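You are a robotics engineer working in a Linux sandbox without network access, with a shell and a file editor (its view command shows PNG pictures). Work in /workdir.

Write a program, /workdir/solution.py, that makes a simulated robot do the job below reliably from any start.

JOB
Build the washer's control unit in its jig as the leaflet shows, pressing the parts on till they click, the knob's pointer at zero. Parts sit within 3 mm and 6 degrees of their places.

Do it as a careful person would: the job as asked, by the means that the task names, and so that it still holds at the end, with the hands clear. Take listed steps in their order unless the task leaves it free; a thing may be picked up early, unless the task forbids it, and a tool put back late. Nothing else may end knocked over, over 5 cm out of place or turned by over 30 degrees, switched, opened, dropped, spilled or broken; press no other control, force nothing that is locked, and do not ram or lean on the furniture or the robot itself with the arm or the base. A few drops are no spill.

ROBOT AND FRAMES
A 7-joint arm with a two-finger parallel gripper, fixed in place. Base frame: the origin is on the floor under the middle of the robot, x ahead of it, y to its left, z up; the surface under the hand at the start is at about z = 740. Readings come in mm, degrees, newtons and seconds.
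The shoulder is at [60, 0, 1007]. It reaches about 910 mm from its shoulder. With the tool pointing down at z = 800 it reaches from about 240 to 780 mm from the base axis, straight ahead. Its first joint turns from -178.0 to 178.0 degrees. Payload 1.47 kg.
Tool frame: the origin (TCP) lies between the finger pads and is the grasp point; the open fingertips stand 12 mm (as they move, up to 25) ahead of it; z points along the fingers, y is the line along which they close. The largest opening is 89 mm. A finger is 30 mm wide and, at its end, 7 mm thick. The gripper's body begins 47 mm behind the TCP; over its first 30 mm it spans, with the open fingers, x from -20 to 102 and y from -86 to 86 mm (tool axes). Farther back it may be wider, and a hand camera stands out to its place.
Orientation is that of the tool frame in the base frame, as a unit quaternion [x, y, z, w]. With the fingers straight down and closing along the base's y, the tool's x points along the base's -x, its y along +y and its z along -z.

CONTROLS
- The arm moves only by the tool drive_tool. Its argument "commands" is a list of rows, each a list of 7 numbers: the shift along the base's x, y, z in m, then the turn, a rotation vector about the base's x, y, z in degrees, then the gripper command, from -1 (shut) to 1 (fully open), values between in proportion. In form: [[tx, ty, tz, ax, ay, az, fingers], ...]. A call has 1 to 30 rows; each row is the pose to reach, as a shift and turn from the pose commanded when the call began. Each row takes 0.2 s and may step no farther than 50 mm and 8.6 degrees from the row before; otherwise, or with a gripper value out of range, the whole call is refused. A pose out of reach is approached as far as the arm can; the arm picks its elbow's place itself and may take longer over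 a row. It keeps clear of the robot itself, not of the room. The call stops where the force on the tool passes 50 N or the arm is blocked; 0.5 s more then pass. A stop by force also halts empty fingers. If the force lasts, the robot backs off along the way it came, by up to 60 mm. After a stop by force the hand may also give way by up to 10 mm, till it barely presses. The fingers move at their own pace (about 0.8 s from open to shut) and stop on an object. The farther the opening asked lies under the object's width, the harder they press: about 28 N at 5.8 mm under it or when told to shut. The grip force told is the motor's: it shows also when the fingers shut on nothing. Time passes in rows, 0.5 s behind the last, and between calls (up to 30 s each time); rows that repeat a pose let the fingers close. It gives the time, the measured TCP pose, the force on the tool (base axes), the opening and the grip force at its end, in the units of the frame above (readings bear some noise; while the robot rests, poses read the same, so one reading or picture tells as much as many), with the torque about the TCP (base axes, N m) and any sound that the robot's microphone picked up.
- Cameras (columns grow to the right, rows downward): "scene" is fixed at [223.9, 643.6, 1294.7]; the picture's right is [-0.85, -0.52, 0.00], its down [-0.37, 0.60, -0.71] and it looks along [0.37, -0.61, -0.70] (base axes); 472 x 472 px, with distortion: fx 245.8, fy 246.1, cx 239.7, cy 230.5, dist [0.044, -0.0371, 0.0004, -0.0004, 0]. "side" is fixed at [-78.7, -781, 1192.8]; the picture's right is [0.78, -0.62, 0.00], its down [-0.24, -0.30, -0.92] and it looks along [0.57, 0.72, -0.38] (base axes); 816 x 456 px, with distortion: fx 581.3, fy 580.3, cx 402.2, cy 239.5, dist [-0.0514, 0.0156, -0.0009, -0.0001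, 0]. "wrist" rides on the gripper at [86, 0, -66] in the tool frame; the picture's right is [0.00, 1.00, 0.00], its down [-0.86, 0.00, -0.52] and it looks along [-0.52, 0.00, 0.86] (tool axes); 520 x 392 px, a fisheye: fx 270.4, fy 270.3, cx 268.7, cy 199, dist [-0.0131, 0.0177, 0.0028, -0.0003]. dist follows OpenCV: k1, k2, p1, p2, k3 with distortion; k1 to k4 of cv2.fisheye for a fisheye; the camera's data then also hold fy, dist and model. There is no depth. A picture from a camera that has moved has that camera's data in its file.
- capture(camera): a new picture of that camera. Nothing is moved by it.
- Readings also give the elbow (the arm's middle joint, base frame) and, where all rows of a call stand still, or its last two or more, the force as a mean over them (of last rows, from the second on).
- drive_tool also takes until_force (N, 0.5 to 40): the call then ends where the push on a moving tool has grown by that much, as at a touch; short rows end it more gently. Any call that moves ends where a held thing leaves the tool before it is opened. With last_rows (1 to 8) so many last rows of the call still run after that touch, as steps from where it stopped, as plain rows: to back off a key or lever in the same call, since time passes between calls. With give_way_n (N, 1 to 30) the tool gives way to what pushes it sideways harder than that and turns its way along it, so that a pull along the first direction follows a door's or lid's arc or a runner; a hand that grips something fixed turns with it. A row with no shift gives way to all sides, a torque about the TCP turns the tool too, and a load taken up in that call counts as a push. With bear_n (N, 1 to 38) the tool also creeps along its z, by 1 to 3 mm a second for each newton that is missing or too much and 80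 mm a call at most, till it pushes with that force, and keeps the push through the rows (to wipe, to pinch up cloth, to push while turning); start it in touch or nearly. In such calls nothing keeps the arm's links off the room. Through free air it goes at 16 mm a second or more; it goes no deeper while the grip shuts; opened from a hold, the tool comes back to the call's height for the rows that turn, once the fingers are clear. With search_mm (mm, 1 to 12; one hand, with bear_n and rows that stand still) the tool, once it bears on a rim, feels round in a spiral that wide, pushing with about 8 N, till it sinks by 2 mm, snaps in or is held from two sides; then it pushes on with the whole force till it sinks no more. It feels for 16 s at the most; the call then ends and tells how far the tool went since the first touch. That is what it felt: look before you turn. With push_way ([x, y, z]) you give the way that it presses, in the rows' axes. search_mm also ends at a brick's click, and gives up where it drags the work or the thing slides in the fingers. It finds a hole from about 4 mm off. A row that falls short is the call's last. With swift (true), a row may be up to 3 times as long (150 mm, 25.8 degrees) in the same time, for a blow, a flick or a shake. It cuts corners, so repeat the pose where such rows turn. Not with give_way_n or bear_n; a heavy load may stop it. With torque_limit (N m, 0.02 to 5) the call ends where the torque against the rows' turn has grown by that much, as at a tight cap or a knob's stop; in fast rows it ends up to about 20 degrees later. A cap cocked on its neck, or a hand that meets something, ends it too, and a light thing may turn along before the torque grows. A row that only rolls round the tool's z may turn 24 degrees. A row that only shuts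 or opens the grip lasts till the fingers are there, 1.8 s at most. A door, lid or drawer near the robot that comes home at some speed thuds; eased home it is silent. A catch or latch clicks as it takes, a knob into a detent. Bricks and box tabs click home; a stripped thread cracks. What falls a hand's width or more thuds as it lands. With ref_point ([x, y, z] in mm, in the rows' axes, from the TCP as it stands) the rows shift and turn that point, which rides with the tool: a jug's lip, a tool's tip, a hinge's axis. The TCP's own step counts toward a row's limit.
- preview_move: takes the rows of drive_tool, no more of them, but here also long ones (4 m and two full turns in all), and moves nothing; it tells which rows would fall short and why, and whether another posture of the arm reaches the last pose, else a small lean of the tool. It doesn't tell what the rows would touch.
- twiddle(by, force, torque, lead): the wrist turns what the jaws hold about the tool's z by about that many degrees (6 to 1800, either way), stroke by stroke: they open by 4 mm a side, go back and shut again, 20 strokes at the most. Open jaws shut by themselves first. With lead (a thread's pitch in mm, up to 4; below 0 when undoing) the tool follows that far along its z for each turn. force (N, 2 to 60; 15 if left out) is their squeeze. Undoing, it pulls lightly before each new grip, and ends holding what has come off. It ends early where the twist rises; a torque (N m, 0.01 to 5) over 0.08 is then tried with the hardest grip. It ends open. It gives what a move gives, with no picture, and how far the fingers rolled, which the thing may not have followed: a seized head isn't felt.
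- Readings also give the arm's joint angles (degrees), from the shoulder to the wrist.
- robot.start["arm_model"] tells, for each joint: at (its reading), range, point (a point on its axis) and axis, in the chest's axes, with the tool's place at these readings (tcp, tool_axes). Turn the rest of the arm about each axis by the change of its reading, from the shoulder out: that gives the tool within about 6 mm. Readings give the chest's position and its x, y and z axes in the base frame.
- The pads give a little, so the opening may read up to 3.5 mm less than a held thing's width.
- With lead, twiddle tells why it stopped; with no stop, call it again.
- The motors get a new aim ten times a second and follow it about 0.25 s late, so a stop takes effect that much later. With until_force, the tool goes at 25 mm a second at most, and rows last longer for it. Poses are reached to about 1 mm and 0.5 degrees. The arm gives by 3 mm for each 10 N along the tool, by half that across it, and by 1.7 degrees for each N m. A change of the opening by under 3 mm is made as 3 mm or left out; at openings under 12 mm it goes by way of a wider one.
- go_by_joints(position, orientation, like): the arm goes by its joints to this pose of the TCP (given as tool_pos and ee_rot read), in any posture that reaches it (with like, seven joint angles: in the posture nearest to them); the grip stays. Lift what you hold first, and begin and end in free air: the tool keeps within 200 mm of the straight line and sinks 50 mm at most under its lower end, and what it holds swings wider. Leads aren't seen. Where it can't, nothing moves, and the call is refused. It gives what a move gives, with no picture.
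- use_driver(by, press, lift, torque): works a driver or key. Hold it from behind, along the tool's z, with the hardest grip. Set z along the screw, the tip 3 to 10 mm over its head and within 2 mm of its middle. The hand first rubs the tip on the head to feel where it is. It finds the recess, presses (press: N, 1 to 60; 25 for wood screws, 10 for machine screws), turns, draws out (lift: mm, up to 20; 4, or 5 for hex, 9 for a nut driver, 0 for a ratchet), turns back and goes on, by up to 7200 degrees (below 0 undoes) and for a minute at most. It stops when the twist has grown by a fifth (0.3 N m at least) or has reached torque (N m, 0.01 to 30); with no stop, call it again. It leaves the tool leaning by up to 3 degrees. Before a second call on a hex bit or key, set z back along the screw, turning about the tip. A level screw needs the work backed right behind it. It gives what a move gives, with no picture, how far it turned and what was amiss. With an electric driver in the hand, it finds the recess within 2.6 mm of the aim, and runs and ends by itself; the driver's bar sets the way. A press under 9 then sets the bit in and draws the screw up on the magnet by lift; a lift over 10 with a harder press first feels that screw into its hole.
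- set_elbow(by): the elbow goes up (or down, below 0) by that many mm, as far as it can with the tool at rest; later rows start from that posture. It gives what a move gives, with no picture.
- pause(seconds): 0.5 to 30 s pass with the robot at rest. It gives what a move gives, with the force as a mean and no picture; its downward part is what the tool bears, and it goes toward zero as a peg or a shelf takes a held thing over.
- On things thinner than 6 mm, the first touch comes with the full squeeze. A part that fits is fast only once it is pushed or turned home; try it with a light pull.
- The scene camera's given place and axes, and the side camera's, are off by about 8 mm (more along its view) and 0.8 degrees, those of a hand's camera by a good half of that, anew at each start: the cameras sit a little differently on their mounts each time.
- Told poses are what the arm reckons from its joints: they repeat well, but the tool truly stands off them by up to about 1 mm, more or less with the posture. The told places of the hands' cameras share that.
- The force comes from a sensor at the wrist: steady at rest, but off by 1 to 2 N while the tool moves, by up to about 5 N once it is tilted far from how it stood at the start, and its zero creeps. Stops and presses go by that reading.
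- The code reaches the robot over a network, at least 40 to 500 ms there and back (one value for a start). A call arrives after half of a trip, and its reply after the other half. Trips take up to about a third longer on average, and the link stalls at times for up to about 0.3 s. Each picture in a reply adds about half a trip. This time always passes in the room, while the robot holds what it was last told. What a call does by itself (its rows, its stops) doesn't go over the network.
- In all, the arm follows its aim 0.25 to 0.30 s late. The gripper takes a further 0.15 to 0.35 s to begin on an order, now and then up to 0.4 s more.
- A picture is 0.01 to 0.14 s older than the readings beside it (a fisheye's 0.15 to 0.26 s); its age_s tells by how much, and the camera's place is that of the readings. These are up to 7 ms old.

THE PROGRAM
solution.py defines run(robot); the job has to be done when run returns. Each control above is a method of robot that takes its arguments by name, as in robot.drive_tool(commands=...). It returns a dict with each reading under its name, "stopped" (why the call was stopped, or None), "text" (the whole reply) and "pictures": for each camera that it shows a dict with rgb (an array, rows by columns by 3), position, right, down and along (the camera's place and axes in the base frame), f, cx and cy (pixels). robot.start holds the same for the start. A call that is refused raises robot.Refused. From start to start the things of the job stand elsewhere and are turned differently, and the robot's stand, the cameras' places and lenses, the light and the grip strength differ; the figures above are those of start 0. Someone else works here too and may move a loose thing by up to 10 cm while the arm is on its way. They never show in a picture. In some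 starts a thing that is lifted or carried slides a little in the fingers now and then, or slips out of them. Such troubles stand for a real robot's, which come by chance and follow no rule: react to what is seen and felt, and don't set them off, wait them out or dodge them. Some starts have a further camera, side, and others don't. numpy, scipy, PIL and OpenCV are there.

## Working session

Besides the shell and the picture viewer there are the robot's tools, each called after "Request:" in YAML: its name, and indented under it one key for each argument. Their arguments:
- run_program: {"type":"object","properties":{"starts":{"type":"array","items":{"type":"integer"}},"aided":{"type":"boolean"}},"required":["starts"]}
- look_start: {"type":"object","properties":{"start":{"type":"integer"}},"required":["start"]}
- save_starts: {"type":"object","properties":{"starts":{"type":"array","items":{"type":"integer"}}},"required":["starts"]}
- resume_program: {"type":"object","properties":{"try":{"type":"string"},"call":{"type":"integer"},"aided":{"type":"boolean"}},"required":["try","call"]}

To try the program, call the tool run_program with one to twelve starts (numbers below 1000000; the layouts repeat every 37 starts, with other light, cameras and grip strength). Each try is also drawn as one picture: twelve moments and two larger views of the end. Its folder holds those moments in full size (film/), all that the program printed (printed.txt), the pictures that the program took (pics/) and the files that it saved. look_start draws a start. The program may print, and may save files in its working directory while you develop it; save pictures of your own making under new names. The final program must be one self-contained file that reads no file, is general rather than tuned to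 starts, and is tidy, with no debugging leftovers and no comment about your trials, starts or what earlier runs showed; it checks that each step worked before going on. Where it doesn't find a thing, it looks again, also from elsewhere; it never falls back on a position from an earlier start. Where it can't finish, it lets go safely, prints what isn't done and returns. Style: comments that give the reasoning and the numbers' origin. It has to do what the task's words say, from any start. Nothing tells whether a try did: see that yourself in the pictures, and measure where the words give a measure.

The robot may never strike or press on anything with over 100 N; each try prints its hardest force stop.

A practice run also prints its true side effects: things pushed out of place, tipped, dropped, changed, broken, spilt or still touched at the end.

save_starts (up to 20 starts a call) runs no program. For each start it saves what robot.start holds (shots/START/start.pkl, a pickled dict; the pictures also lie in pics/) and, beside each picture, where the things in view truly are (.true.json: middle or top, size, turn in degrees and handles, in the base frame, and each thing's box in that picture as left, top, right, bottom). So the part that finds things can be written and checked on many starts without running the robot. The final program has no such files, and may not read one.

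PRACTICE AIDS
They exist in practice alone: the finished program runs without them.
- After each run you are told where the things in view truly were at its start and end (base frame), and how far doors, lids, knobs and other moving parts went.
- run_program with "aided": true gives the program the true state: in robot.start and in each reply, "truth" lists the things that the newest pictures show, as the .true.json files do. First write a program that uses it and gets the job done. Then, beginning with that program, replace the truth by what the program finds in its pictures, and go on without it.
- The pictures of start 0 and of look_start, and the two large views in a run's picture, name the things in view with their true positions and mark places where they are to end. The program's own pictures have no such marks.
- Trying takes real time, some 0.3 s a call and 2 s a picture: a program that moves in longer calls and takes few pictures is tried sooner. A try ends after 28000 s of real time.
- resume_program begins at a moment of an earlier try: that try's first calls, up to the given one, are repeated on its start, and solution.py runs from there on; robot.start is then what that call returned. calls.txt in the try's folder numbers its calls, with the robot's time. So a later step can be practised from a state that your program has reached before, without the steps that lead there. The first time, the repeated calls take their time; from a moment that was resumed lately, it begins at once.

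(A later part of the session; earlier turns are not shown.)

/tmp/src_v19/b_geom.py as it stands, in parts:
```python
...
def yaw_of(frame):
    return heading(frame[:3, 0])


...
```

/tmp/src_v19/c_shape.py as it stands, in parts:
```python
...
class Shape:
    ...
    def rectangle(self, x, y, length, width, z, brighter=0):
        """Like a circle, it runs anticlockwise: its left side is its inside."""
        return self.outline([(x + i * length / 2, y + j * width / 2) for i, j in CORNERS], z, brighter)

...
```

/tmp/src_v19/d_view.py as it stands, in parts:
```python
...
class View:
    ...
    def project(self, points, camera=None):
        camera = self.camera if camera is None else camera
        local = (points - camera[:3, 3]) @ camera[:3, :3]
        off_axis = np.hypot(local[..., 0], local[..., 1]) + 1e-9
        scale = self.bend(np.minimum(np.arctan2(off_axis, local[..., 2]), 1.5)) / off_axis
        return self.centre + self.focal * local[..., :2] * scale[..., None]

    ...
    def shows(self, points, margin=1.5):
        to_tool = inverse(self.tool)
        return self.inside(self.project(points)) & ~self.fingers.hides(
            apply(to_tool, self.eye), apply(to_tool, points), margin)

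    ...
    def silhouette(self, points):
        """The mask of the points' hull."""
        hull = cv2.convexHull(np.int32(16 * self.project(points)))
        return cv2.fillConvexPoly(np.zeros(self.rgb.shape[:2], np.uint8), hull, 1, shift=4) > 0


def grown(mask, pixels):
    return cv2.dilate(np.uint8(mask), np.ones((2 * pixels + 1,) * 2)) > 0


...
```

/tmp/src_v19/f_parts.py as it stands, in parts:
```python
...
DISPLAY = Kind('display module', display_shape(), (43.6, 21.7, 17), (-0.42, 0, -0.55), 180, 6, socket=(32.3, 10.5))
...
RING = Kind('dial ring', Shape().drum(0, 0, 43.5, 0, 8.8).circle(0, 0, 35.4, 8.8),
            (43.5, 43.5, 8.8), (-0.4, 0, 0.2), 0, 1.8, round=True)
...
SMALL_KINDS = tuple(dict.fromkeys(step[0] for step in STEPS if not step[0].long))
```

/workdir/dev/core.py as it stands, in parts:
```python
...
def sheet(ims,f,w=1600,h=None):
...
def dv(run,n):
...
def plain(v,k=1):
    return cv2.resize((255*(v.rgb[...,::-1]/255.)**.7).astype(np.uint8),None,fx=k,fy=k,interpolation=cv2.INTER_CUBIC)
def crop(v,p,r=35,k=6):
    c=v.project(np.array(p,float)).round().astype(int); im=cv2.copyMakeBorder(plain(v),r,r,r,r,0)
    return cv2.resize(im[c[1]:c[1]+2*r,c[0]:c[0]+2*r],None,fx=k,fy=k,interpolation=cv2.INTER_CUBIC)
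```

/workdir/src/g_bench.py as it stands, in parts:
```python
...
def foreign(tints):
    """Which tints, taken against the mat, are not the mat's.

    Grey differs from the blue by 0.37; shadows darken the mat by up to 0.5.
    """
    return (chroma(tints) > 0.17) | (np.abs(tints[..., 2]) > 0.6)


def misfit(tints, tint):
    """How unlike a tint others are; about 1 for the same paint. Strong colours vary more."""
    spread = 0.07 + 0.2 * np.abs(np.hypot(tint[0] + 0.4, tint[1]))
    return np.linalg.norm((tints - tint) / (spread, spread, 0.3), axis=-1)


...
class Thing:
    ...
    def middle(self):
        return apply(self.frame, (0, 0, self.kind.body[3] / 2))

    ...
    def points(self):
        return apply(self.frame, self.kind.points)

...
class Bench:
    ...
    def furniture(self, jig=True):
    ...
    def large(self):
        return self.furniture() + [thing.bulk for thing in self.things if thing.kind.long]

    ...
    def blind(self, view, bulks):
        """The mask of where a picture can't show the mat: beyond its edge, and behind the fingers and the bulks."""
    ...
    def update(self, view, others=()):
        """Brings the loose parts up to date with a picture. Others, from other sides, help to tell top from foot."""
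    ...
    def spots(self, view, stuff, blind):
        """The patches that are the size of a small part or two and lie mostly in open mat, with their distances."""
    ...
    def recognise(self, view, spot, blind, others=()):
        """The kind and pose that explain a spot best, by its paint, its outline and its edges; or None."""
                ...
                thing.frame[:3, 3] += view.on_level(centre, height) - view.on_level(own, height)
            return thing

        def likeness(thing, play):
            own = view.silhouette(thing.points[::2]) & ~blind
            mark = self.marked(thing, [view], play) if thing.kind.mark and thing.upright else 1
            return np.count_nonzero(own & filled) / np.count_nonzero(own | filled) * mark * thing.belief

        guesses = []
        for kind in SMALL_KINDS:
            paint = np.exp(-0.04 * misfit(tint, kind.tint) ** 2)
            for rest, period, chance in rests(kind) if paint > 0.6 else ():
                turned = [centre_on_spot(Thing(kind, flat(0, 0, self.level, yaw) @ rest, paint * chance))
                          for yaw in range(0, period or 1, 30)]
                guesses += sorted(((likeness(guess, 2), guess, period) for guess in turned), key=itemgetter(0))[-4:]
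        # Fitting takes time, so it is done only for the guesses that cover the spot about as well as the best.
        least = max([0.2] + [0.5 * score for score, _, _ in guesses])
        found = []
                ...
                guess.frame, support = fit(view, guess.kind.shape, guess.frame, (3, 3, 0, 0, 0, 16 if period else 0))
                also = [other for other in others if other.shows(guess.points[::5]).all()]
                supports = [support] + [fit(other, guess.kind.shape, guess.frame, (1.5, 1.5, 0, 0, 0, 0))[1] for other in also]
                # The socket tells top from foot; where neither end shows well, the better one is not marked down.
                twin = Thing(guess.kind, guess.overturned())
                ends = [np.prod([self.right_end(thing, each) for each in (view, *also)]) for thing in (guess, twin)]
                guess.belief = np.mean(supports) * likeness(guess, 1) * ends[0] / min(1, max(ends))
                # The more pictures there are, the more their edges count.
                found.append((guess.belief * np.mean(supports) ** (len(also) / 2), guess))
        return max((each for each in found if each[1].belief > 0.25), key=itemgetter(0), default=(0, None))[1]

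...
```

```bash
cd /workdir; cat > /tmp/a.py <<'E'
exec(open('/workdir/dev/core.py').read())
ims=[plain(dv('021_start1',n)) for n in (54,55,56)]
sheet(ims,'/workdir/tmp/a.png')
v=dv('021_start1',55); print(v.things, v.opening)
b=v.bench
th=[t for t in b.things if t.kind is DISPLAY]; print(th, b.furniture())
stuff=foreign(v.tints); blind=b.blind(v,b.large())
print([(s.sum(),d) for s,d in b.spots(v,stuff&~blind,blind)])
E
python3 /tmp/a.py | cut -c1-600; sed -n '/===== dial ring/,/===== display bezel/p' runs/021_start23/log.txt | grep -v "truth in" | cut -c1-170 | head -70
```

```text
[Thing(kind=Kind(name='fascia', shape=<__main__.Shape object at 0x7f548da349d0>, size=(259, 59, 27), tint=(-0.42, 0, 0.7), period=360, tips=4, round=False, body=(0, 259, 59, 19.7), mark=((-74, 0, 19), (-0.35, 0, -0.8)), socket=None), frame=array([[ -1.  ,   0.08,   0.  , 744.29],
       [ -0.08,  -1.  ,   0.  , 506.45],
       [  0.  ,   0.  ,   1.  , 740.  ],
       [  0.  ,   0.  ,   0.  ,   1.  ]]), belief=1.0, distance=0.0, shape=<__main__.Shape object at 0x7f548da349d0>), Thing(kind=Kind(name='dial ring', shape=<__main__.Shape object at 0x7f548d9f7650>, size=(43.5, 43.5, 8.8), tint=(-0.4, 0, 0.2), period=0, tips=1.8, round=True, body=(0, 43.5, 43.5, 8.8), mark=None, socket=None), frame=array([[  1.  ,   0.  ,   0.  , 435.4 ],
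       [  0.  ,   1.  ,   0.  , 172.95],
       [  0.  ,   0.  ,   1.  , 740.  ],
       [  0.  ,   0.  ,   0.  ,   1.  ]]), belief=1.0, distance=0.0, shape=<__main__.Shape object at 0x7f548d9f7650>), Thing(kind=Kind(name='relay', shape=<__main__.Shape object at 0x7f548d9f7450>, size=(15, 19, 16.8), tint=(-1.65, 0.03, -0.05), period=180, tips=8, round=False, body=(0, 15, 19, 16.8), mark=None, socket=(8.2, 12.3)), frame=array([[  -0.93,   -0.36,    0.  ,  439.37],
       [   0.36,   -0.93,    0.  , -116.22],
       [   0.  ,    0.  ,    1.  ,  740.  ],
       [   0.  ,    0.  ,    0.  ,    1.  ]]), belief=1.0, distance=0.0, shape=<__main__.Shape object at 0x7f548d9f7450>), Thing(kind=Kind(name='green cap', shape=<__main__.Shape object at 0x7f548d9d6750>, size=(14.1, 14.1, 12), tint=(-0.1, 0.6, -0.25), period=0, tips=2.5, round=True, body=(0, 14.1, 14.1, 12), mark=None, socket=(5.7, 5.7)), frame=array([[   1.  ,    0.  ,    0.  ,  490.9 ],
       [   0.  ,    1.  ,    0.  , -163.71],
       [   0.  ,    0.  ,    1.  ,  739.6 ],
       [   0.  ,    0.  ,    0.  ,    1.  ]]), belief=1.0, distance=0.0, shape=<__main__.Shape object at 0x7f548d9d6750>), Thing(kind=Kind(name='grey cap', shape=<__main__.Shape object at 0x7f548da26510>, size=(14.1, 14.1, 12), tint=(-0.37, 0, 0.12), period=0, tips=2.5, round=True, body=(0, 14.1, 14.1, 12), mark=None, socket=(5.7, 5.7)), frame=array([[  1.  ,   0.  ,   0.  , 669.16],
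       [  0.  ,   1.  ,   0.  , 171.6 ],
       [  0.  ,   0.  ,   1.  , 739.6 ],
       [  0.  ,   0.  ,   0.  ,   1.  ]]), belief=1.0, distance=0.0, shape=<__main__.Shape object at 0x7f548da26510>), Thing(kind=Kind(name='grey cap', shape=<__main__.Shape object at 0x7f548da26510>, size=(14.1, 14.1, 12), tint=(-0.37, 0, 0.12), period=0, tips=2.5, round=True, body=(0, 14.1, 14.1, 12), mark=None, socket=(5.7, 5.7)), frame=array([[  1.  ,   0.  ,   0.  , 632.41],
       [  0.  ,   1.  ,   0.  , -79.2 ],
       [  0.  ,   0.  ,   1.  , 739.6 ],
       [  0.  ,   0.  ,   0.  ,   1.  ]]), belief=1.0, distance=0.0, shape=<__main__.Shape object at 0x7f548da26510>), Thing(kind=Kind(name='red cap', shape=<__main__.Shape object at 0x7f548da26890>, size=(14.1, 14.1, 12), tint=(-1.35, -0.45, -0.25), period=0, tips=2.5, round=True, body=(0, 14.1, 14.1, 12), mark=None, socket=(5.7, 5.7)), frame=array([[  1.  ,   0.  ,   0.  , 692.13],
       [  0.  ,   1.  ,   0.  , -96.08],
       [  0.  ,   0.  ,   1.  , 739.6 ],
       [  0.  ,   0.  ,   0.  ,   1.  ]]), belief=1.0, distance=0.0, shape=<__main__.Shape object at 0x7f548da26890>), Thing(kind=Kind(name='relay', shape=<__main__.Shape object at 0x7f548d9f7450>, size=(15, 19, 16.8), tint=(-1.65, 0.03, -0.05), period=180, tips=8, round=False, body=(0, 15, 19, 16.8), mark=None, socket=(8.2, 12.3)), frame=array([[  0.74,  -0.67,   0.  , 675.89],
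       [  0.67,   0.74,   0.  , 117.62],
       [  0.  ,   0.  ,   1.  , 740.  ],
       [  0.  ,   0.  ,   0.  ,   1.  ]]), belief=1.0, distance=0.0, shape=<__main__.Shape object at 0x7f548d9f7450>), Thing(kind=Kind(name='grey cap', shape=<__main__.Shape object at 0x7f548da26510>, size=(14.1, 14.1, 12), tint=(-0.37, 0, 0.12), period=0, tips=2.5, round=True, body=(0, 14.1, 14.1, 12), mark=None, socket=(5.7, 5.7)), frame=array([[   1.  ,    0.  ,    0.  ,  516.72],
       [   0.  ,    1.  ,    0.  , -366.99],
       [   0.  ,    0.  ,    1.  ,  739.6 ],
       [   0.  ,    0.  ,    0.  ,    1.  ]]), belief=1.0, distance=0.0, shape=<__main__.Shape object at 0x7f548da26510>), Thing(kind=Kind(name='relay', shape=<__main__.Shape object at 0x7f548d9f7450>, size=(15, 19, 16.8), tint=(-1.65, 0.03, -0.05), period=180, tips=8, round=False, body=(0, 15, 19, 16.8), mark=None, socket=(8.2, 12.3)), frame=array([[  -0.78,   -0.63,    0.  ,  452.81],
       [   0.63,   -0.78,    0.  , -361.72],
       [   0.  ,    0.  ,    1.  ,  740.  ],
       [   0.  ,    0.  ,    0.  ,    1.  ]]), belief=1.0, distance=0.0, shape=<__main__.Shape object at 0x7f548d9f7450>), Thing(kind=Kind(name='display bezel', shape=<__main__.Shape object at 0x7f548df632f0>, size=(49.8, 27.7, 8.9), tint=(-0.36, 0, -0.7), period=180, tips=1.8, round=False, body=(0, 49.8, 27.7, 8.9), mark=None, socket=(44.4, 22.5)), frame=array([[  -0.68,   -0.73,    0.  ,  397.1 ],
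       [   0.73,   -0.68,    0.  , -361.78],
       [   0.  ,    0.  ,    1.  ,  740.  ],
       [   0.  ,    0.  ,    0.  ,    1.  ]]), belief=1.0, distance=0.0, shape=<__main__.Shape object at 0x7f548df632f0>), Thing(kind=Kind(name='buzzer', shape=<__main__.Shape object at 0x7f548d6f09e0>, size=(12.6, 12.6, 14.7), tint=(-0.37, 0, -0.75), period=0, tips=5, round=True, body=(0, 12.6, 12.6, 14.7), mark=None, socket=(7.7, 7.7)), frame=array([[   1.  ,    0.  ,    0.  ,  553.93],
       [   0.  ,    1.  ,    0.  , -300.33],
       [   0.  ,    0.  ,    1.  ,  740.  ],
       [   0.  ,    0.  ,    0.  ,    1.  ]]), belief=1.0, distance=0.0, shape=<__main__.Shape object at 0x7f548d6f09e0>), Thing(kind=Kind(name='programme knob', shape=<__main__.Shape object at 0x7f548df634d0>, size=(27.2, 27.2, 24), tint=(-0.42, 0, 0.7), period=360, tips=11, round=True, body=(0, 27.2, 27.2, 24), mark=((0, 8, 24), (-1.0, -0.25, 0.2)), socket=(6, 6)), frame=array([[   1.  ,    0.  ,    0.  ,  805.97],
       [   0.  ,   -1.  ,   -0.  , -235.82],
       [   0.  ,    0.  ,   -1.  ,  764.2 ],
       [   0.  ,    0.  ,    0.  ,    1.  ]]), belief=1.0, distance=0.0, shape=<__main__.Shape object at 0x7f548df634d0>), Thing(kind=Kind(name='display module', shape=<__main__.Shape object at 0x7f548d6f08d0>, size=(43.6, 21.7, 17), tint=(-0.42, 0, -0.55), period=180, tips=6, round=False, body=(0, 43.6, 21.7, 17), mark=None, socket=(32.3, 10.5)), frame=array([[  0.01,  -1.  ,   0.  , 563.35],
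       [  1.  ,   0.01,   0.  , -45.62],
       [  0.  ,   0.  ,   1.  , 740.  ],
       [  0.  ,   0.  ,   0.  ,   1.  ]]), belief=1.0, distance=0.0, shape=<__main__.Shape object at 0x7f548d6f08d0>)] 34.3
[Thing(kind=Kind(name='display module', shape=<__main__.Shape object at 0x7f548d6f08d0>, size=(43.6, 21.7, 17), tint=(-0.42, 0, -0.55), period=180, tips=6, round=False, body=(0, 43.6, 21.7, 17), mark=None, socket=(32.3, 10.5)), frame=array([[  0.01,  -1.  ,   0.  , 563.35],
       [  1.  ,   0.01,   0.  , -45.62],
       [  0.  ,   0.  ,   1.  , 740.  ],
       [  0.  ,   0.  ,   0.  ,   1.  ]]), belief=1.0, distance=0.0, shape=<__main__.Shape object at 0x7f548d6f08d0>)] [Bulk(frame=array([[ -0.06,   0.85,   0.53, 961.67],
       [ -1.  ,  -0.05,  -0.03, 110.59],
       [  0.  ,  -0.53,   0.85, 823.75],
       [  0.  ,   0.  ,   0.  ,   1.  ]]), half=array([218,  96, 168]), round=False), Bulk(frame=array([[  0.  ,   1.  ,   0.  , 555.38],
       [ -1.  ,   0.  ,   0.  , 140.17],
       [  0.  ,   0.  ,   1.  , 744.5 ],
       [  0.  ,   0.  ,   0.  ,   1.  ]]), half=array([149.7,  57. ,   4.5]), round=False), Bulk(frame=array([[  0.  ,   1.  ,   0.  , 555.38],
       [ -1.  ,   0.  ,   0.  , 140.17],
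       [  0.  ,   0.  ,   1.  , 750.  ],
       [  0.  ,   0.  ,   0.  ,   1.  ]]), half=array([142.2,  42.1,  10. ]), round=False), Bulk(frame=array([[  0.  ,   1.  ,   0.  , 555.38],
       [ -1.  ,   0.  ,   0.  , 140.17],
       [  0.  ,   0.  ,   1.  , 774.  ],
       [  0.  ,   0.  ,   0.  ,   1.  ]]), half=array([130,  30,  34]), round=False)]
[(np.int64(2006), np.float64(234.02834485564992)), (np.int64(214), np.float64(258.6348067150105)), (np.int64(300), np.float64(286.99989386909465)), (np.int64(520), np.float64(300.4583679818832)), (np.int64(402), np.float64(438.3827549125416)), (np.int64(79), np.float64(408.1672625037708))]
 895.0 c537 v104 ===== dial ring -74
 895.0 c537 v104 NOTE ring marked
 907.3 c547 v108 examined 3 <dial ring [ 286.  -106.5] -63 LYING b=0.68>
 923.2 c556 v111 looked round ()
 923.2 c556 v111 seen dial ring None None
 958.5 c589 v122 stock 8 (<programme knob [ 500.1 -289.1] 125 b=0.73> <display bezel [ 391.9 -351.5] 107 b=0.81> <grey cap [ 315.4 -328.1] 0 b=0.66> <dial ring [ 286.4 -1
 975.6 c599 v126 examined 3 <dial ring [ 285.7 -106.2] 0 b=0.58>
 981.6 c602 v127 seen dial ring <dial ring [ 286.3 -106.2] 0 b=0.64> (<seat yaw -180 lean 0/0> None)
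 988.7 c605 v127 gripped 43.20 43.50 28.10 [ 0.48 -0.07 -0.36]
 995.0 c608 v127 LET FALL 1
1001.0 c612 v127 TRUTH dial ring [-72.63   0.11  48.  ] yaw -101.01 tilt 0
1001.0 c612 v127 DROPPED [455.1   62.58 881.7 ] [-72.22   0.21 141.7 ]
1009.5 c619 v129 looked round ()
1019.5 c625 v131 footprint ([-71.63   1.85  40.  ] 667)
1019.5 c625 v131 stray <dial ring [456.7  62. ] 0 b=1.00> (<fish yaw -270 lean 0/0>) [  0.   0.   1. 768.]
1029.2 c630 v131 gripped 0.00 54.00 21.90 [-0.3  -0.95 -1.37]
1029.2 c630 v131 NOTE bad grip
1040.5 c639 v133 looked round ()
1050.5 c645 v135 footprint ([-71.68   2.95  40.  ] 646)
1050.5 c645 v135 stray <dial ring [457.8  62.1] 0 b=1.00> (<fish yaw -270 lean 0/0>) [  0.   0.   1. 768.]
1060.0 c650 v135 gripped 0.00 50.00 22.30 [ 0.15 -0.42 -0.74]
1060.0 c650 v135 NOTE bad grip
1071.0 c659 v137 looked round ()
1081.0 c665 v139 footprint ([-71.26   1.96  40.  ] 658)
1081.0 c665 v139 stray <dial ring [456.9  61.6] 0 b=1.00> (<fish yaw -270 lean 0/0>) [  0.   0.   1. 768.]
1091.3 c670 !! None ['heard: pop'] 0.0
1091.3 c670 v139 gripped 0.00 58.00 21.80 [ 0.45 -0.22 -1.4 ]
1091.3 c670 v139 NOTE bad grip
1101.5 c679 v141 looked round ()
1111.5 c685 v143 footprint ([-73.25   2.71  40.  ] 645)
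1111.5 c685 v143 stray <dial ring [457.6  63.6] 0 b=1.00> (<fish yaw -270 lean 0/0>) [  0.   0.   1. 768.]
1121.8 c690 v143 gripped 6.00 58.00 27.50 [ 0.  -0.1 -0.3]
1123.3 c691 v143 centred [ 0.  -0.1 -0.3] [-0.11 -0.    0.01] (1.20 -1.10 1.50) 6.00
1126.9 c693 !! stopped in row 3: the held thing left the tool; the commanded pose is now the measured one [] 0.0
1126.9 c693 v143 DROPPED [457.3   63.53 844.3 ] [-73.17   2.41 104.3 ]
1134.8 c700 v145 looked round ()
1144.8 c706 v147 footprint ([-66.32   0.62  47.  ] 698)
1144.8 c706 v147 stray <dial ring [455.5  56.7] 0 b=1.00> (<fish yaw -270 lean 0/0>) [  0.   0.   1. 775.]
1154.1 c711 v147 gripped 43.60 52.01 27.90 [ 0.09 -0.13 -0.26]
1155.7 c712 v147 centred [ 0.09 -0.13 -0.26] [ 0.    0.   -0.07] (1.50 -1.00 1.70) 43.60
1169.2 c717 v147 laid [-0.09 -0.31 -4.2 ] (1.50 -0.70 1.40) 43.60
1189.7 c730 v151 examined 3 <dial ring [595.6  91.8] 0 b=0.76>
1196.2 c733 v152 seen dial ring <dial ring [595.9  91.9] 0 b=0.55> (<seat yaw -165 lean 0/0> None)
1204.4 c736 v152 gripped 44.00 43.50 28.20 [-0.06  0.09 -0.06]
1210.4 c740 v153 base fascia ([ 1.45 -0.02] -0.55 0.39)
1210.4 c740 v153 held [-0.09  0.39 -0.  ] [-0.  0.  0.] 0.74
1213.6 c742 v153 touch [ 0.72 -0.33 10.8 ] [-0.16  0.    0.11] (1.40 -0.60 2.40) False 44.00
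1215.3 c743 v153 light [ 0.51 -1.33  8.8 ] [-0.32  0.   -0.13] (0.30 -1.40 12.70) False 44.00
1222.1 c744 !! stopped in row 3: it sank and bears again, or is held from two sides; the commanded pose is now the measured one [] 44.0
1222.1 c744 v153 search [-0.77  0.49  0.7 ] [ 1.13 -0.33  0.11] (0.90 -0.30 3.40) False 44.00
1223.8 c745 v153 press [-1.07  0.19 -1.7 ] [ 0.97 -0.49  0.11] (-1.20 -0.20 24.60) True 44.00
1225.0 c746 v153 unloaded [-0.97  0.59 -1.5 ] [ 0.89 -0.41  0.11] (0.60 -0.20 3.30) True 44.00
1237.3 c755 v155 base fascia ([0.79 0.41] -0.19 0.85) ([0.16 0.23] -0.22 0.69)
1237.3 c755 v155 inspected ([-0.12  0.22] -0.00 0.77) ([-0.1   0.02] -0.00 0.63)
1237.3 c755 v155 ===== display bezel 0
```

View /workdir/tmp/a.png

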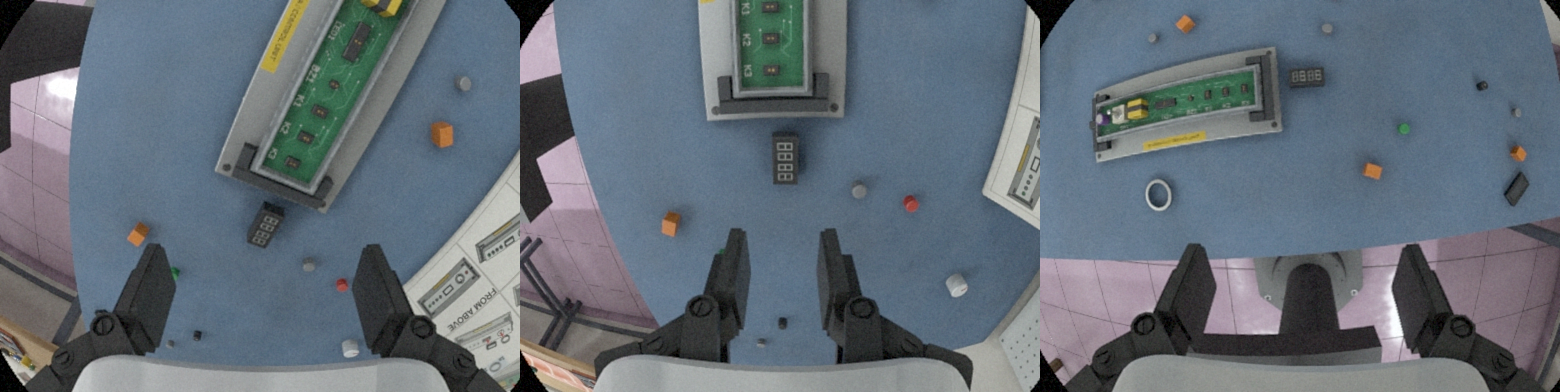

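```bash
cd /workdir; cat > /tmp/a.py <<'E'
exec(open('/workdir/dev/core.py').read())
Thing.__repr__=lambda w:f'<{w.kind.name} {w.frame[:3,3].round(1)} {yaw_of(w.frame):.0f} up={w.frame[2,2]:.0f} b={w.belief:.2f} d={w.distance:.0f}>'
for run,n,kind in (('021_start1',55,DISPLAY),('021_start1',56,DISPLAY),('021_start1',57,DISPLAY),('021_start23',109,RING),('021_start23',110,RING)):
    v=dv(run,n); b=v.bench
    others=[dv(run,k) for k in ((51,52,53) if run[-1]=='1' else (105,106,107))] if n in (55,109) else []
    print(n,[t for t in b.things if t.kind is kind])
    for t in b.things:
        if t.kind is kind: t.distance=np.inf
    b.update(v,others)
    print('  ->',[t for t in b.things if t.kind is kind], [t for t in b.things if t.distance])
E
python3 /tmp/a.py | cut -c1-700
```

```text
55 [<display module [563.4 -45.6 740. ] 89 up=1 b=1.00 d=0>]
  -> [] [<display bezel [566.3 -45.7 740. ] 89 up=1 b=0.39 d=234>]
56 []
  -> [] []
57 []
  -> [] []
109 [<dial ring [ 286.  -106.5  748.8] 0 up=-1 b=1.00 d=0>]
  -> [] [<display bezel [ 282.6 -102.7  748.9] 147 up=-1 b=0.48 d=281>]
110 []
  -> [] []
```

```bash
cd /workdir; cat > /tmp/a.py <<'E'
src=open('/workdir/dev/core.py').read()
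exec(src)
import re as _re
code=open('/workdir/src/g_bench.py').read().replace("                found.append((guess.belief *","                print('   ',guess,'cover',round(score,2),np.round(supports,2),np.round(ends,2),round(likeness(guess,1)/guess.belief,2))\n                found.append((guess.belief *").replace("        guesses = []\n","        guesses = []; print('tint',tint,[(k.name,round(float(np.exp(-0.04*misfit(tint,k.tint)**2)),2)) for k in SMALL_KINDS])\n")
exec(code)
Thing.__repr__=lambda w:f'<{w.kind.name} {w.frame[:3,3].round(1)} {yaw_of(w.frame):.0f} up={w.frame[2,2]:.0f} b={w.belief:.2f}>'
ims=[]
for run,n,kind in (('021_start1',55,DISPLAY),('021_start23',109,RING)):
    v=dv(run,n); b=v.bench
    others=[dv(run,k) for k in ((52,53,54) if run[-1]=='1' else (106,107,108))]
    t=[t for t in b.things if t.kind is kind][0]
    stuff=foreign(v.tints); blind=b.blind(v,b.large())
    for s,d in b.spots(v,stuff&~blind,blind):
        if (s&v.silhouette(t.points)).sum()>20:
            print(b.recognise(v,s,blind,others))
            ims+=[crop(v,t.middle,45,4)]
            c=v.project(t.middle).round().astype(int); ims.append(cv2.resize(np.dstack([s[c[1]-45:c[1]+45,c[0]-45:c[0]+45]*255]*3).astype(np.uint8),None,fx=4,fy=4))
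sheet(ims,'/workdir/tmp/a.png')
E
python3 /tmp/a.py | cut -c1-300
```

```text
tint [-0.28  0.01 -0.67] [('capacitor', 0.67), ('selector switch', 0.41), ('display module', 0.86), ('buzzer', 0.94), ('relay', 0.4), ('dial ring', 0.63), ('display bezel', 0.96), ('programme knob', 0.38), ('red cap', 0.46), ('grey cap', 0.71), ('green cap', 0.64)]
    <display module [568.3 -40.4 740. ] 31 up=1 b=0.09> cover 0.46 [0.31 0.34 0.36 0.35] [0.27 0.46] 0.53
    <display module [568.6 -42.6 740. ] 105 up=1 b=0.26> cover 0.52 [0.43 0.48 0.47 0.48] [0.99 0.03] 0.64
    <display module [568.9 -39.6 740. ] 73 up=1 b=0.25> cover 0.56 [0.43 0.4  0.4  0.41] [0.7  0.08] 0.71
    <display module [567.8 -40.9 740. ] 90 up=1 b=0.26> cover 0.59 [0.42 0.43 0.49 0.47] [0.54 0.12] 0.68
    <display module [569.5 -42.5 757. ] 66 up=-1 b=0.05> cover 0.42 [0.32 0.34 0.33 0.36] [0.16 0.48] 0.67
    <display module [569.7 -40.5 757. ] 89 up=-1 b=0.05> cover 0.44 [0.41 0.37 0.28 0.37] [0.16 0.46] 0.67
    <dial ring [569.4 -42.3 740. ] 0 up=1 b=0.15> cover 0.44 [0.31 0.42 0.29 0.33] [1. 1.] 0.68
    <display bezel [566.9 -42.2 740. ] 26 up=1 b=0.02> cover 0.53 [0.26 0.37 0.33 0.29] [0.11 1.16] 0.53
    <display bezel [568.6 -44.3 740. ] 120 up=1 b=0.12> cover 0.62 [0.32 0.35 0.4  0.38] [0.2  0.36] 0.62
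    <display bezel [567.2 -44.  740. ] 72 up=1 b=0.27> cover 0.67 [0.3  0.37 0.35 0.4 ] [0.4 0.1] 0.79
    <display bezel [566.3 -45.7 740. ] 89 up=1 b=0.39> cover 0.8 [0.5  0.58 0.44 0.47] [0.4 0.1] 0.82
    <display bezel [565.7 -41.7 748.9] 114 up=-1 b=0.05> cover 0.46 [0.26 0.35 0.32 0.32] [0.13 0.37] 0.67
    <display bezel [567.6 -43.9 748.9] 73 up=-1 b=0.04> cover 0.5 [0.29 0.33 0.32 0.3 ] [0.1 0.4] 0.8
    <display bezel [570.1 -42.4 748.9] 90 up=-1 b=0.14> cover 0.6 [0.41 0.41 0.36 0.35] [0.19 0.31] 0.79
<display bezel [566.3 -45.7 740. ] 89 up=1 b=0.39>
tint [-0.19 -0.01 -0.42] [('capacitor', 0.75), ('selector switch', 0.41), ('display module', 0.67), ('buzzer', 0.76), ('relay', 0.41), ('dial ring', 0.59), ('display bezel', 0.8), ('programme knob', 0.39), ('red cap', 0.45), ('grey cap', 0.7), ('green cap', 0.69)]
    <display module [ 288.8 -107.4  740. ] 32 up=1 b=0.01> cover 0.43 [0.28 0.38 0.32 0.32] [0.05 2.98] 0.62
    <display module [ 283.3 -110.7  740. ] 113 up=1 b=0.01> cover 0.46 [0.35 0.33 0.28 0.27] [0.05 3.28] 0.66
    <display module [ 285.3 -108.   740. ] -0 up=1 b=0.00> cover 0.47 [0.34 0.29 0.33 0.3 ] [0.03 5.06] 0.69
    <display module [ 285.3 -108.9  740. ] 157 up=1 b=0.00> cover 0.48 [0.32 0.28 0.29 0.36] [0.03 5.06] 0.71
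    <display module [ 283.  -104.8  757. ] 17 up=-1 b=0.29> cover 0.33 [0.3  0.32 0.3  0.3 ] [2.9  0.06] 0.65
    <display module [ 287.3 -107.3  757. ] 131 up=-1 b=0.12> cover 0.35 [0.36 0.34 0.27 0.31] [1.09 0.11] 0.68
    <display module [ 285.8 -105.3  757. ] -7 up=-1 b=0.56> cover 0.35 [0.28 0.27 0.37 0.34] [5.06 0.03] 0.69
    <display module [ 286.6 -104.9  757. ] 155 up=-1 b=0.24> cover 0.36 [0.36 0.22 0.33 0.34] [2.2  0.07] 0.7
    <display module [ 285.5 -103.7  750.8] -0 up=0 b=0.10> cover 0.33 [0.36 0.29 0.13 0.17] [1.33 0.07] 0.64
    <display module [ 286.9 -121.2  750.8] 164 up=0 b=0.07> cover 0.33 [0.32 0.27 0.21 0.21] [0.4  0.16] 0.58
    <display module [ 286.5 -103.2  750.8] -31 up=0 b=0.01> cover 0.34 [0.36 0.21 0.24 0.26] [0.09 1.24] 0.66
    <display module [ 277.9 -117.4  750.8] 150 up=0 b=0.12> cover 0.34 [0.33 0.22 0.28 0.31] [1.27 0.09] 0.66
    <display bezel [ 289.  -104.3  740. ] -5 up=1 b=0.08> cover 0.53 [0.34 0.33 0.36 0.37] [0.16 0.36] 0.66
    <display bezel [ 283.9 -109.2  740. ] 92 up=1 b=0.01> cover 0.54 [0.32 0.35 0.35 0.37] [0.05 2.25] 0.65
    <display bezel [ 288.4 -106.4  740. ] 147 up=1 b=0.21> cover 0.54 [0.36 0.38 0.38 0.4 ] [0.41 0.32] 0.68
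    <display bezel [ 284.  -104.1  740. ] 124 up=1 b=0.08> cover 0.55 [0.32 0.37 0.3  0.3 ] [0.16 0.36] 0.68
    <display bezel [ 289.4 -104.5  748.9] -3 up=-1 b=0.13> cover 0.4 [0.32 0.3  0.34 0.34] [0.32 0.19] 0.66
    <display bezel [ 283.3 -101.6  748.9] 91 up=-1 b=0.13> cover 0.4 [0.25 0.31 0.36 0.35] [1.09 0.11] 0.64
    <display bezel [ 282.5 -102.   748.9] 120 up=-1 b=0.28> cover 0.41 [0.26 0.33 0.29 0.27] [2.41 0.07] 0.67
    <display bezel [ 282.6 -102.7  748.9] 147 up=-1 b=0.39> cover 0.41 [0.29 0.3  0.28 0.29] [3.34 0.05] 0.67
    <display bezel [ 287.5 -110.6  753.8] 4 up=0 b=0.08> cover 0.31 [0.29 0.25 0.19 0.2 ] [1.2  0.08] 0.49
    <display bezel [ 286.9 -119.1  753.8] 165 up=0 b=0.00> cover 0.31 [0.23 0.22 0.26 0.28] [0.06 2.25] 0.52
    <display bezel [ 283.6 -111.   753.8] -42 up=0 b=0.10> cover 0.32 [0.31 0.22 0.23 0.25] [1.37 0.13] 0.5
    <display bezel [ 285.8 -115.1  753.8] 141 up=0 b=0.01> cover 0.32 [0.23 0.26 0.25 0.25] [0.12 1.27] 0.5
<display module [ 285.8 -105.3  757. ] -7 up=-1 b=0.56>
```

View /workdir/tmp/a.png

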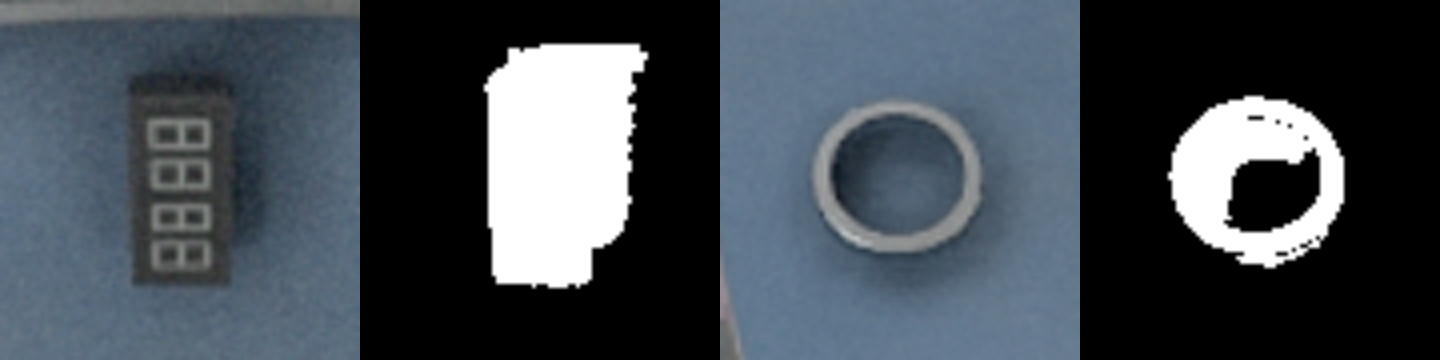

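```bash
cd /workdir; cat dev/t_stock.py; cat dev/t_rec.py | head -40; cat > /tmp/a.py <<'E'
exec(open('/workdir/dev/core.py').read())
import matplotlib
E
python3 /tmp/a.py 2>&1 | tail -1; ls runs | wc -l; du -sh runs; df -h /workdir | tail -1
```

```text
"""Replays the survey of runs offline."""
from core import *
NAME={HOUSING:'unit housing',CAPACITOR:'purple capacitor',RED_CAP:'red button cap',GREY_CAP:'grey button cap'}
for run in sorted(sum((glob.glob(f'/workdir/runs/{a}') for a in sys.argv[1:]),[])):
    run=run.split('/')[-1]; s=int(run.split('start')[1]); t0=time.time()
    last=dv(run,16); vs=[dv(run,n) for n in range(11)]; b=Bench(last.d['level']); b.learn_mat(vs); b.jig=last.bench.jig
    for v in vs: b.balance(v); v.remount(last.d['mount'])
    plan=Plan(vs,(60,0),960,b.level); b.edge=plan.outline(); b.leaflet=b.find_leaflet(plan,vs)
    for k in (FASCIA,BOARD,HOUSING):
        t=b.find_long(k,Plan(vs,(60,0),960,b.level+8,b.large()),vs); b.things+=[t] if t else []
    t1=time.time()
    for v in vs: b.update(v)
    T=truth(s%37); bad=[]
    for th in b.things:
        t=min(T,key=lambda t:np.hypot(*(th.middle[:2]-t['centre'][:2]))); near=np.hypot(*(th.middle[:2]-t['centre'][:2]))<25
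        ok=(NAME.get(th.kind,th.kind.name)==t['name']) if near else th.kind in (GREY_CAP,GREEN_CAP,RED_CAP)
        if not ok or th.upright==(th.kind is SELECTOR): bad.append((th.kind.name,round(th.frame[2,2]),round(th.belief,2),t['name'] if near else th.middle.round(),int(th.distance)))
    print(run,len(b.things),b.leaflet is not None,np.sort([t.belief for t in b.things])[:3],str(bad).replace('np.float64',''),f'{t1-t0:.1f}s {time.time()-t1:.1f}s')
from core import *
D=pickle.load(open('/tmp/spots.pkl','rb')); R={}; bad=[]; ims=[]
part=int(sys.argv[1]) if len(sys.argv)>1 else 0; parts=int(sys.argv[2]) if len(sys.argv)>2 else 1
refs={}
def getv(run,n):
    v=dv(run,n)
    if n<11:
        if run not in refs: refs[run]=dv(run,16)
        ref=refs[run]; v.remount(ref.d['mount']); v.bench=ref.bench; v.bench.balance(v)
    return v
t0=time.time()
for run,n,name,tilt,c,yaw,spot,blind,d in D[part::parts]:
    v=getv(run,n); un=lambda m:np.unpackbits(m)[:392*520].reshape(392,520)>0
    th=v.bench.recognise(v,un(spot),un(blind)); k=KINDS[name]
    ok=th and th.kind is k and (abs(np.degrees(np.arccos(np.clip(th.frame[2,2],-1,1)))-tilt)<30 or k is RING)
    if ok and tilt==0 and k.period and abs(wrap(yaw_of(th.frame)-yaw,k.period))>12: ok=False
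    R.setdefault((name.split()[-1],round(tilt/90),bool(d>300)),[]).append(th.belief if ok else 0)
    if not ok:
        print('BAD',run,n,name,tilt,int(d),'->',th and (th.kind.name,round(th.frame[2,2]),round(th.belief,2)))
        r=int(270*k.size[0]/d*.8)+8; im=cv2.resize(crop(v,c,r,1),(160,160),interpolation=cv2.INTER_CUBIC); cv2.putText(im,f'{run[4:]} {n}',(2,12),0,.45,(0,255,255)); ims.append(im)
print(' '.join(f'{a}:{np.min([x for x in R[a] if x] or [0]):.2f}/{np.median(R[a]):.2f}' for a in sorted(R)).replace("'",''),time.time()-t0)
if ims: sheet(ims,f'/tmp/bad{part}.png')
ModuleNotFoundError: No module named 'matplotlib'
73
6.2G	runs
/dev/vda        252G  7.8G   74G  10% /
```

```bash
cd /workdir; cat dev/t_data.py; python3 - <<'E'
import pickle
d=pickle.load(open('/workdir/runs/021_start1/v055.pkl','rb')); print(d['truth'] if not isinstance(d['truth'],dict) else d['truth']['things'][:3])
E
ls runs | sed 's/_start.*//' | sort | uniq -c | tr '\n' ' '
```

```text
"""Collects spots with their true kind and tilt."""
from core import *
NAME={'unit housing':HOUSING,'purple capacitor':CAPACITOR,'red button cap':RED_CAP,'grey button cap':GREY_CAP,**KINDS}
out=[]
for run in sorted(sum((glob.glob(f'/workdir/runs/{a}') for a in sys.argv[1:]),[])):
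    run=run.split('/')[-1]; ref=dv(run,16)
    for f in sorted(glob.glob(f'/workdir/runs/{run}/v*.pkl')):
        n=int(f[-7:-4])
        if 11<=n<16: continue
        v=dv(run,n); T=v.d['truth']; T=T['things'] if isinstance(T,dict) else T
        if not T or v.held: continue
        b=v.bench
        if n<11: b=ref.bench; v.remount(ref.d['mount']); b.balance(v)
        blind=b.blind(v,b.furniture()+[t.bulk for t in b.things if t.kind.long])
        for spot,d in b.spots(v,foreign(v.tints)&~blind,blind):
            px=pixels_of(spot).mean(0); near=[t for t in T if spot[tuple(np.clip(v.project(np.array(t['centre'])).round().astype(int)[::-1],0,(391,519)))] or np.linalg.norm(v.project(np.array(t['centre']))-px)<6]
            if len(near)==1 and not NAME[near[0]['name']].long and near[0]['centre'][2]<754:
                t=near[0]; k=NAME[t['name']]; tilt=t['tilt']
                if tilt==0 and (n%3 or (d>300 and n>11)) : continue
                out.append((run,n,k.name,tilt,np.array(t['centre']),t['yaw'],np.packbits(spot),np.packbits(blind),d))
pickle.dump(out,open('/tmp/spots.pkl','wb'))
import collections; print(sorted(collections.Counter((o[2],round(o[3]/90)) for o in out).items()))
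[{'name': 'unit housing', 'centre': [555.0, 151.0, 759.0], 'size': [278.0, 59.0, 16.0], 'yaw': -90.0, 'tilt': 0, 'foot_top_z': [751.0, 767.0]}, {'name': 'circuit board', 'centre': [555.0, 141.0, 767.0], 'size': [246.0, 46.0, 20.0], 'yaw': -90.0, 'tilt': 0, 'foot_top_z': [757.0, 777.0]}, {'name': 'purple capacitor', 'centre': [556.0, 250.0, 768.0], 'size': [16.0, 16.0, 18.0], 'yaw': -25.0, 'tilt': 0, 'foot_top_z': [759.0, 777.0]}, {'name': 'selector switch', 'centre': [556.0, 215.0, 777.0], 'size': [22.0, 22.0, 36.0], 'yaw': 180.0, 'tilt': 0, 'foot_top_z': [759.0, 795.0]}, {'name': 'display module', 'centre': [563.0, -46.0, 748.0], 'size': [44.0, 22.0, 17.0], 'yaw': -91.0, 'tilt': 0, 'foot_top_z': [740.0, 757.0]}, {'name': 'buzzer', 'centre': [553.0, -300.0, 748.0], 'size': [13.0, 13.0, 15.0], 'yaw': 17.0, 'tilt': 0, 'foot_top_z': [740.0, 755.0]}, {'name': 'relay', 'centre': [453.0, -361.0, 748.0], 'size': [15.0, 19.0, 17.0], 'yaw': 141.0, 'tilt': 0, 'foot_top_z': [740.0, 757.0]}, {'name': 'relay', 'centre': [439.0, -116.0, 748.0], 'size': [15.0, 19.0, 17.0], 'yaw': -21.0, 'tilt': 0, 'foot_top_z': [740.0, 757.0]}, {'name': 'relay', 'centre': [676.0, 117.0, 748.0], 'size': [15.0, 19.0, 17.0], 'yaw': -138.0, 'tilt': 0, 'foot_top_z': [740.0, 757.0]}, {'name': 'fascia', 'centre': [744.0, 506.0, 753.0], 'size': [259.0, 59.0, 27.0], 'yaw': -175.0, 'tilt': 0, 'foot_top_z': [740.0, 767.0]}, {'name': 'display bezel', 'centre': [397.0, -361.0, 744.0], 'size': [50.0, 28.0, 9.0], 'yaw': 132.0, 'tilt': 0, 'foot_top_z': [740.0, 749.0]}, {'name': 'dial ring', 'centre': [435.0, 173.0, 744.0], 'size': [44.0, 44.0, 9.0], 'yaw': -103.0, 'tilt': 0, 'foot_top_z': [740.0, 749.0]}, {'name': 'programme knob', 'centre': [808.0, -236.0, 752.0], 'size': [27.0, 27.0, 24.0], 'yaw': -56.0, 'tilt': 0,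 'foot_top_z': [740.0, 764.0]}, {'name': 'red button cap', 'centre': [692.0, -96.0, 746.0], 'size': [14.0, 14.0, 12.0], 'yaw': 148.0, 'tilt': 0, 'foot_top_z': [740.0, 752.0]}, {'name': 'grey button cap', 'centre': [632.0, -79.0, 746.0], 'size': [14.0, 14.0, 12.0], 'yaw': -95.0, 'tilt': 0, 'foot_top_z': [740.0, 752.0]}, {'name': 'grey button cap', 'centre': [517.0, -367.0, 746.0], 'size': [14.0, 14.0, 12.0], 'yaw': 107.0, 'tilt': 0, 'foot_top_z': [740.0, 752.0]}]
      1 003       1 004       1 005       1 006       1 007       1 008       1 009       1 010       9 011       1 012       1 013       2 014       8 015       4 016       8 017       8 018       8 019       8 020       8 021 
```

```bash
cd /workdir; cat > dev/t_shadow.py <<'E'
from core import *
S=[];P={}
for run in sorted(glob.glob('/workdir/runs/01[89]_*')+glob.glob('/workdir/runs/02[01]_*')):
    run=run.split('/')[-1]; own=[]
    for f in sorted(glob.glob(f'/workdir/runs/{run}/v*.pkl'))[17:130:2]:
        n=int(f[-7:-4]); v=dv(run,n); T=v.d['truth']
        if not T or v.held: continue
        blind=None
        for th in v.things:
            if th.kind.long or np.linalg.norm(th.middle-v.eye)>300 or not v.shows(th.points[::5]).all(): continue
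            if min(np.linalg.norm(th.middle[:2]-t['centre'][:2]) for t in T)>2: continue
            if blind is None: blind=v.bench.blind(v,v.bench.large())|grown(sum(v.silhouette(t.points) for t in v.things),3)
            s=v.silhouette(th.points); around=grown(s,14)&~blind
            own.append(v.tints[around]); P.setdefault(th.kind.name,[]).append(v.tints[~grown(~s,2)])
    if own:
        o=np.vstack(own); S.append(o); d=o[o[:,2]<-.45]
        print(run,len(o),'foreign %.3f'%foreign(o).mean(),'dark',len(d),np.median(d,0) if len(d) else '',np.percentile(o[:,2],[.1,1,5]))
pickle.dump((S,P),open('/tmp/shadow.pkl','wb'))
def hist(t):
    h=np.histogram2d(t[:,2],t[:,0],(np.linspace(-1.5,1,126),np.linspace(-.7,.3,101)))[0][::-1]
    im=cv2.resize(np.uint8(255*np.log1p(h)/np.log1p(h.max())),None,fx=3,fy=3,interpolation=0); im=np.dstack([im]*3)
    cv2.rectangle(im,(int(.53*300),int(.4*150)),(int(.87*300),int(1.6*150)),(0,0,255),1); return im
sheet([hist(np.vstack(S))]+[hist(np.vstack(P[k])) for k in ('display module','buzzer','display bezel','grey cap')],'/workdir/tmp/a.png')
E
cd dev; timeout 550 python3 t_shadow.py
```

```text
018_start0 108771 foreign 0.004 dark 1096 [ 0.01  0.   -0.55] [-0.72 -0.45 -0.3 ]
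018_start11 80086 foreign 0.003 dark 791 [-0.   -0.   -0.53] [-0.69 -0.45 -0.3 ]
018_start12 66204 foreign 0.007 dark 1122 [-0.03  0.   -0.56] [-0.97 -0.53 -0.31]
018_start13 62377 foreign 0.002 dark 614 [ 0.01  0.   -0.52] [-0.65 -0.45 -0.3 ]
018_start3 39089 foreign 0.002 dark 401 [-0.01 -0.01 -0.52] [-0.67 -0.45 -0.3 ]
018_start6 76071 foreign 0.004 dark 1548 [ 0.03  0.   -0.53] [-0.66 -0.53 -0.34]
018_start7 33377 foreign 0.002 dark 154 [ 0.01  0.01 -0.51] [-0.64 -0.4  -0.28]
019_start14 40370 foreign 0.000 dark 2 [-0.01 -0.01 -0.46] [-0.38 -0.28 -0.2 ]
019_start15 191988 foreign 0.000 dark 900 [-0.   0.  -0.5] [-0.56 -0.39 -0.29]
019_start16 19668 foreign 0.004 dark 241 [ 0.01 -0.   -0.51] [-0.75 -0.47 -0.34]
019_start17 30995 foreign 0.001 dark 273 [ 0.05  0.01 -0.51] [-0.63 -0.44 -0.29]
019_start18 167713 foreign 0.003 dark 2676 [-0.01 -0.   -0.51] [-0.79 -0.49 -0.35]
019_start19 83335 foreign 0.014 dark 1945 [ 0.02 -0.   -0.72] [-1.66 -0.96 -0.32]
019_start20 1957 foreign 0.000 dark 20 [-0.04 -0.   -0.48] [-0.54 -0.45 -0.37]
019_start21 105806 foreign 0.004 dark 1756 [ 0.04  0.   -0.52] [-0.74 -0.5  -0.34]
020_start14 147865 foreign 0.003 dark 1564 [-0.02 -0.   -0.55] [-0.79 -0.46 -0.3 ]
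020_start16 57225 foreign 0.005 dark 1023 [ 0.    0.01 -0.53] [-0.73 -0.52 -0.32]
020_start20 108283 foreign 0.001 dark 1039 [ 0.  -0.  -0.5] [-0.61 -0.45 -0.3 ]
020_start22 92080 foreign 0.002 dark 1873 [ 0.   -0.   -0.52] [-0.64 -0.52 -0.31]
020_start23 225007 foreign 0.000 dark 1078 [-0.01  0.   -0.48] [-0.53 -0.41 -0.3 ]
020_start24 124110 foreign 0.002 dark 1156 [-0.01 -0.   -0.53] [-0.67 -0.44 -0.29]
020_start25 167955 foreign 0.003 dark 1480 [-0.    0.   -0.56] [-0.74 -0.43 -0.28]
020_start26 140596 foreign 0.002 dark 923 [-0.02  0.   -0.51] [-0.65 -0.42 -0.3 ]
021_start1 68036 foreign 0.017 dark 2155 [ 0.02  0.   -0.62] [-0.98 -0.7  -0.35]
021_start2 195876 foreign 0.001 dark 1310 [ 0.01  0.   -0.49] [-0.55 -0.42 -0.29]
021_start22 163697 foreign 0.000 dark 615 [-0.04 -0.   -0.49] [-0.53 -0.38 -0.26]
021_start23 202099 foreign 0.001 dark 883 [-0.01  0.   -0.5 ] [-0.56 -0.4  -0.27]
021_start24 13287 foreign 0.000 dark 0  [-0.4  -0.32 -0.24]
021_start25 173770 foreign 0.004 dark 2153 [-0.    0.   -0.53] [-0.72 -0.48 -0.3 ]
021_start26 88215 foreign 0.001 dark 282 [-0.02  0.   -0.52] [-0.58 -0.38 -0.27]
021_start4 126402 foreign 0.005 dark 1102 [ 0.01  0.   -0.58] [-0.99 -0.43 -0.26]
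```

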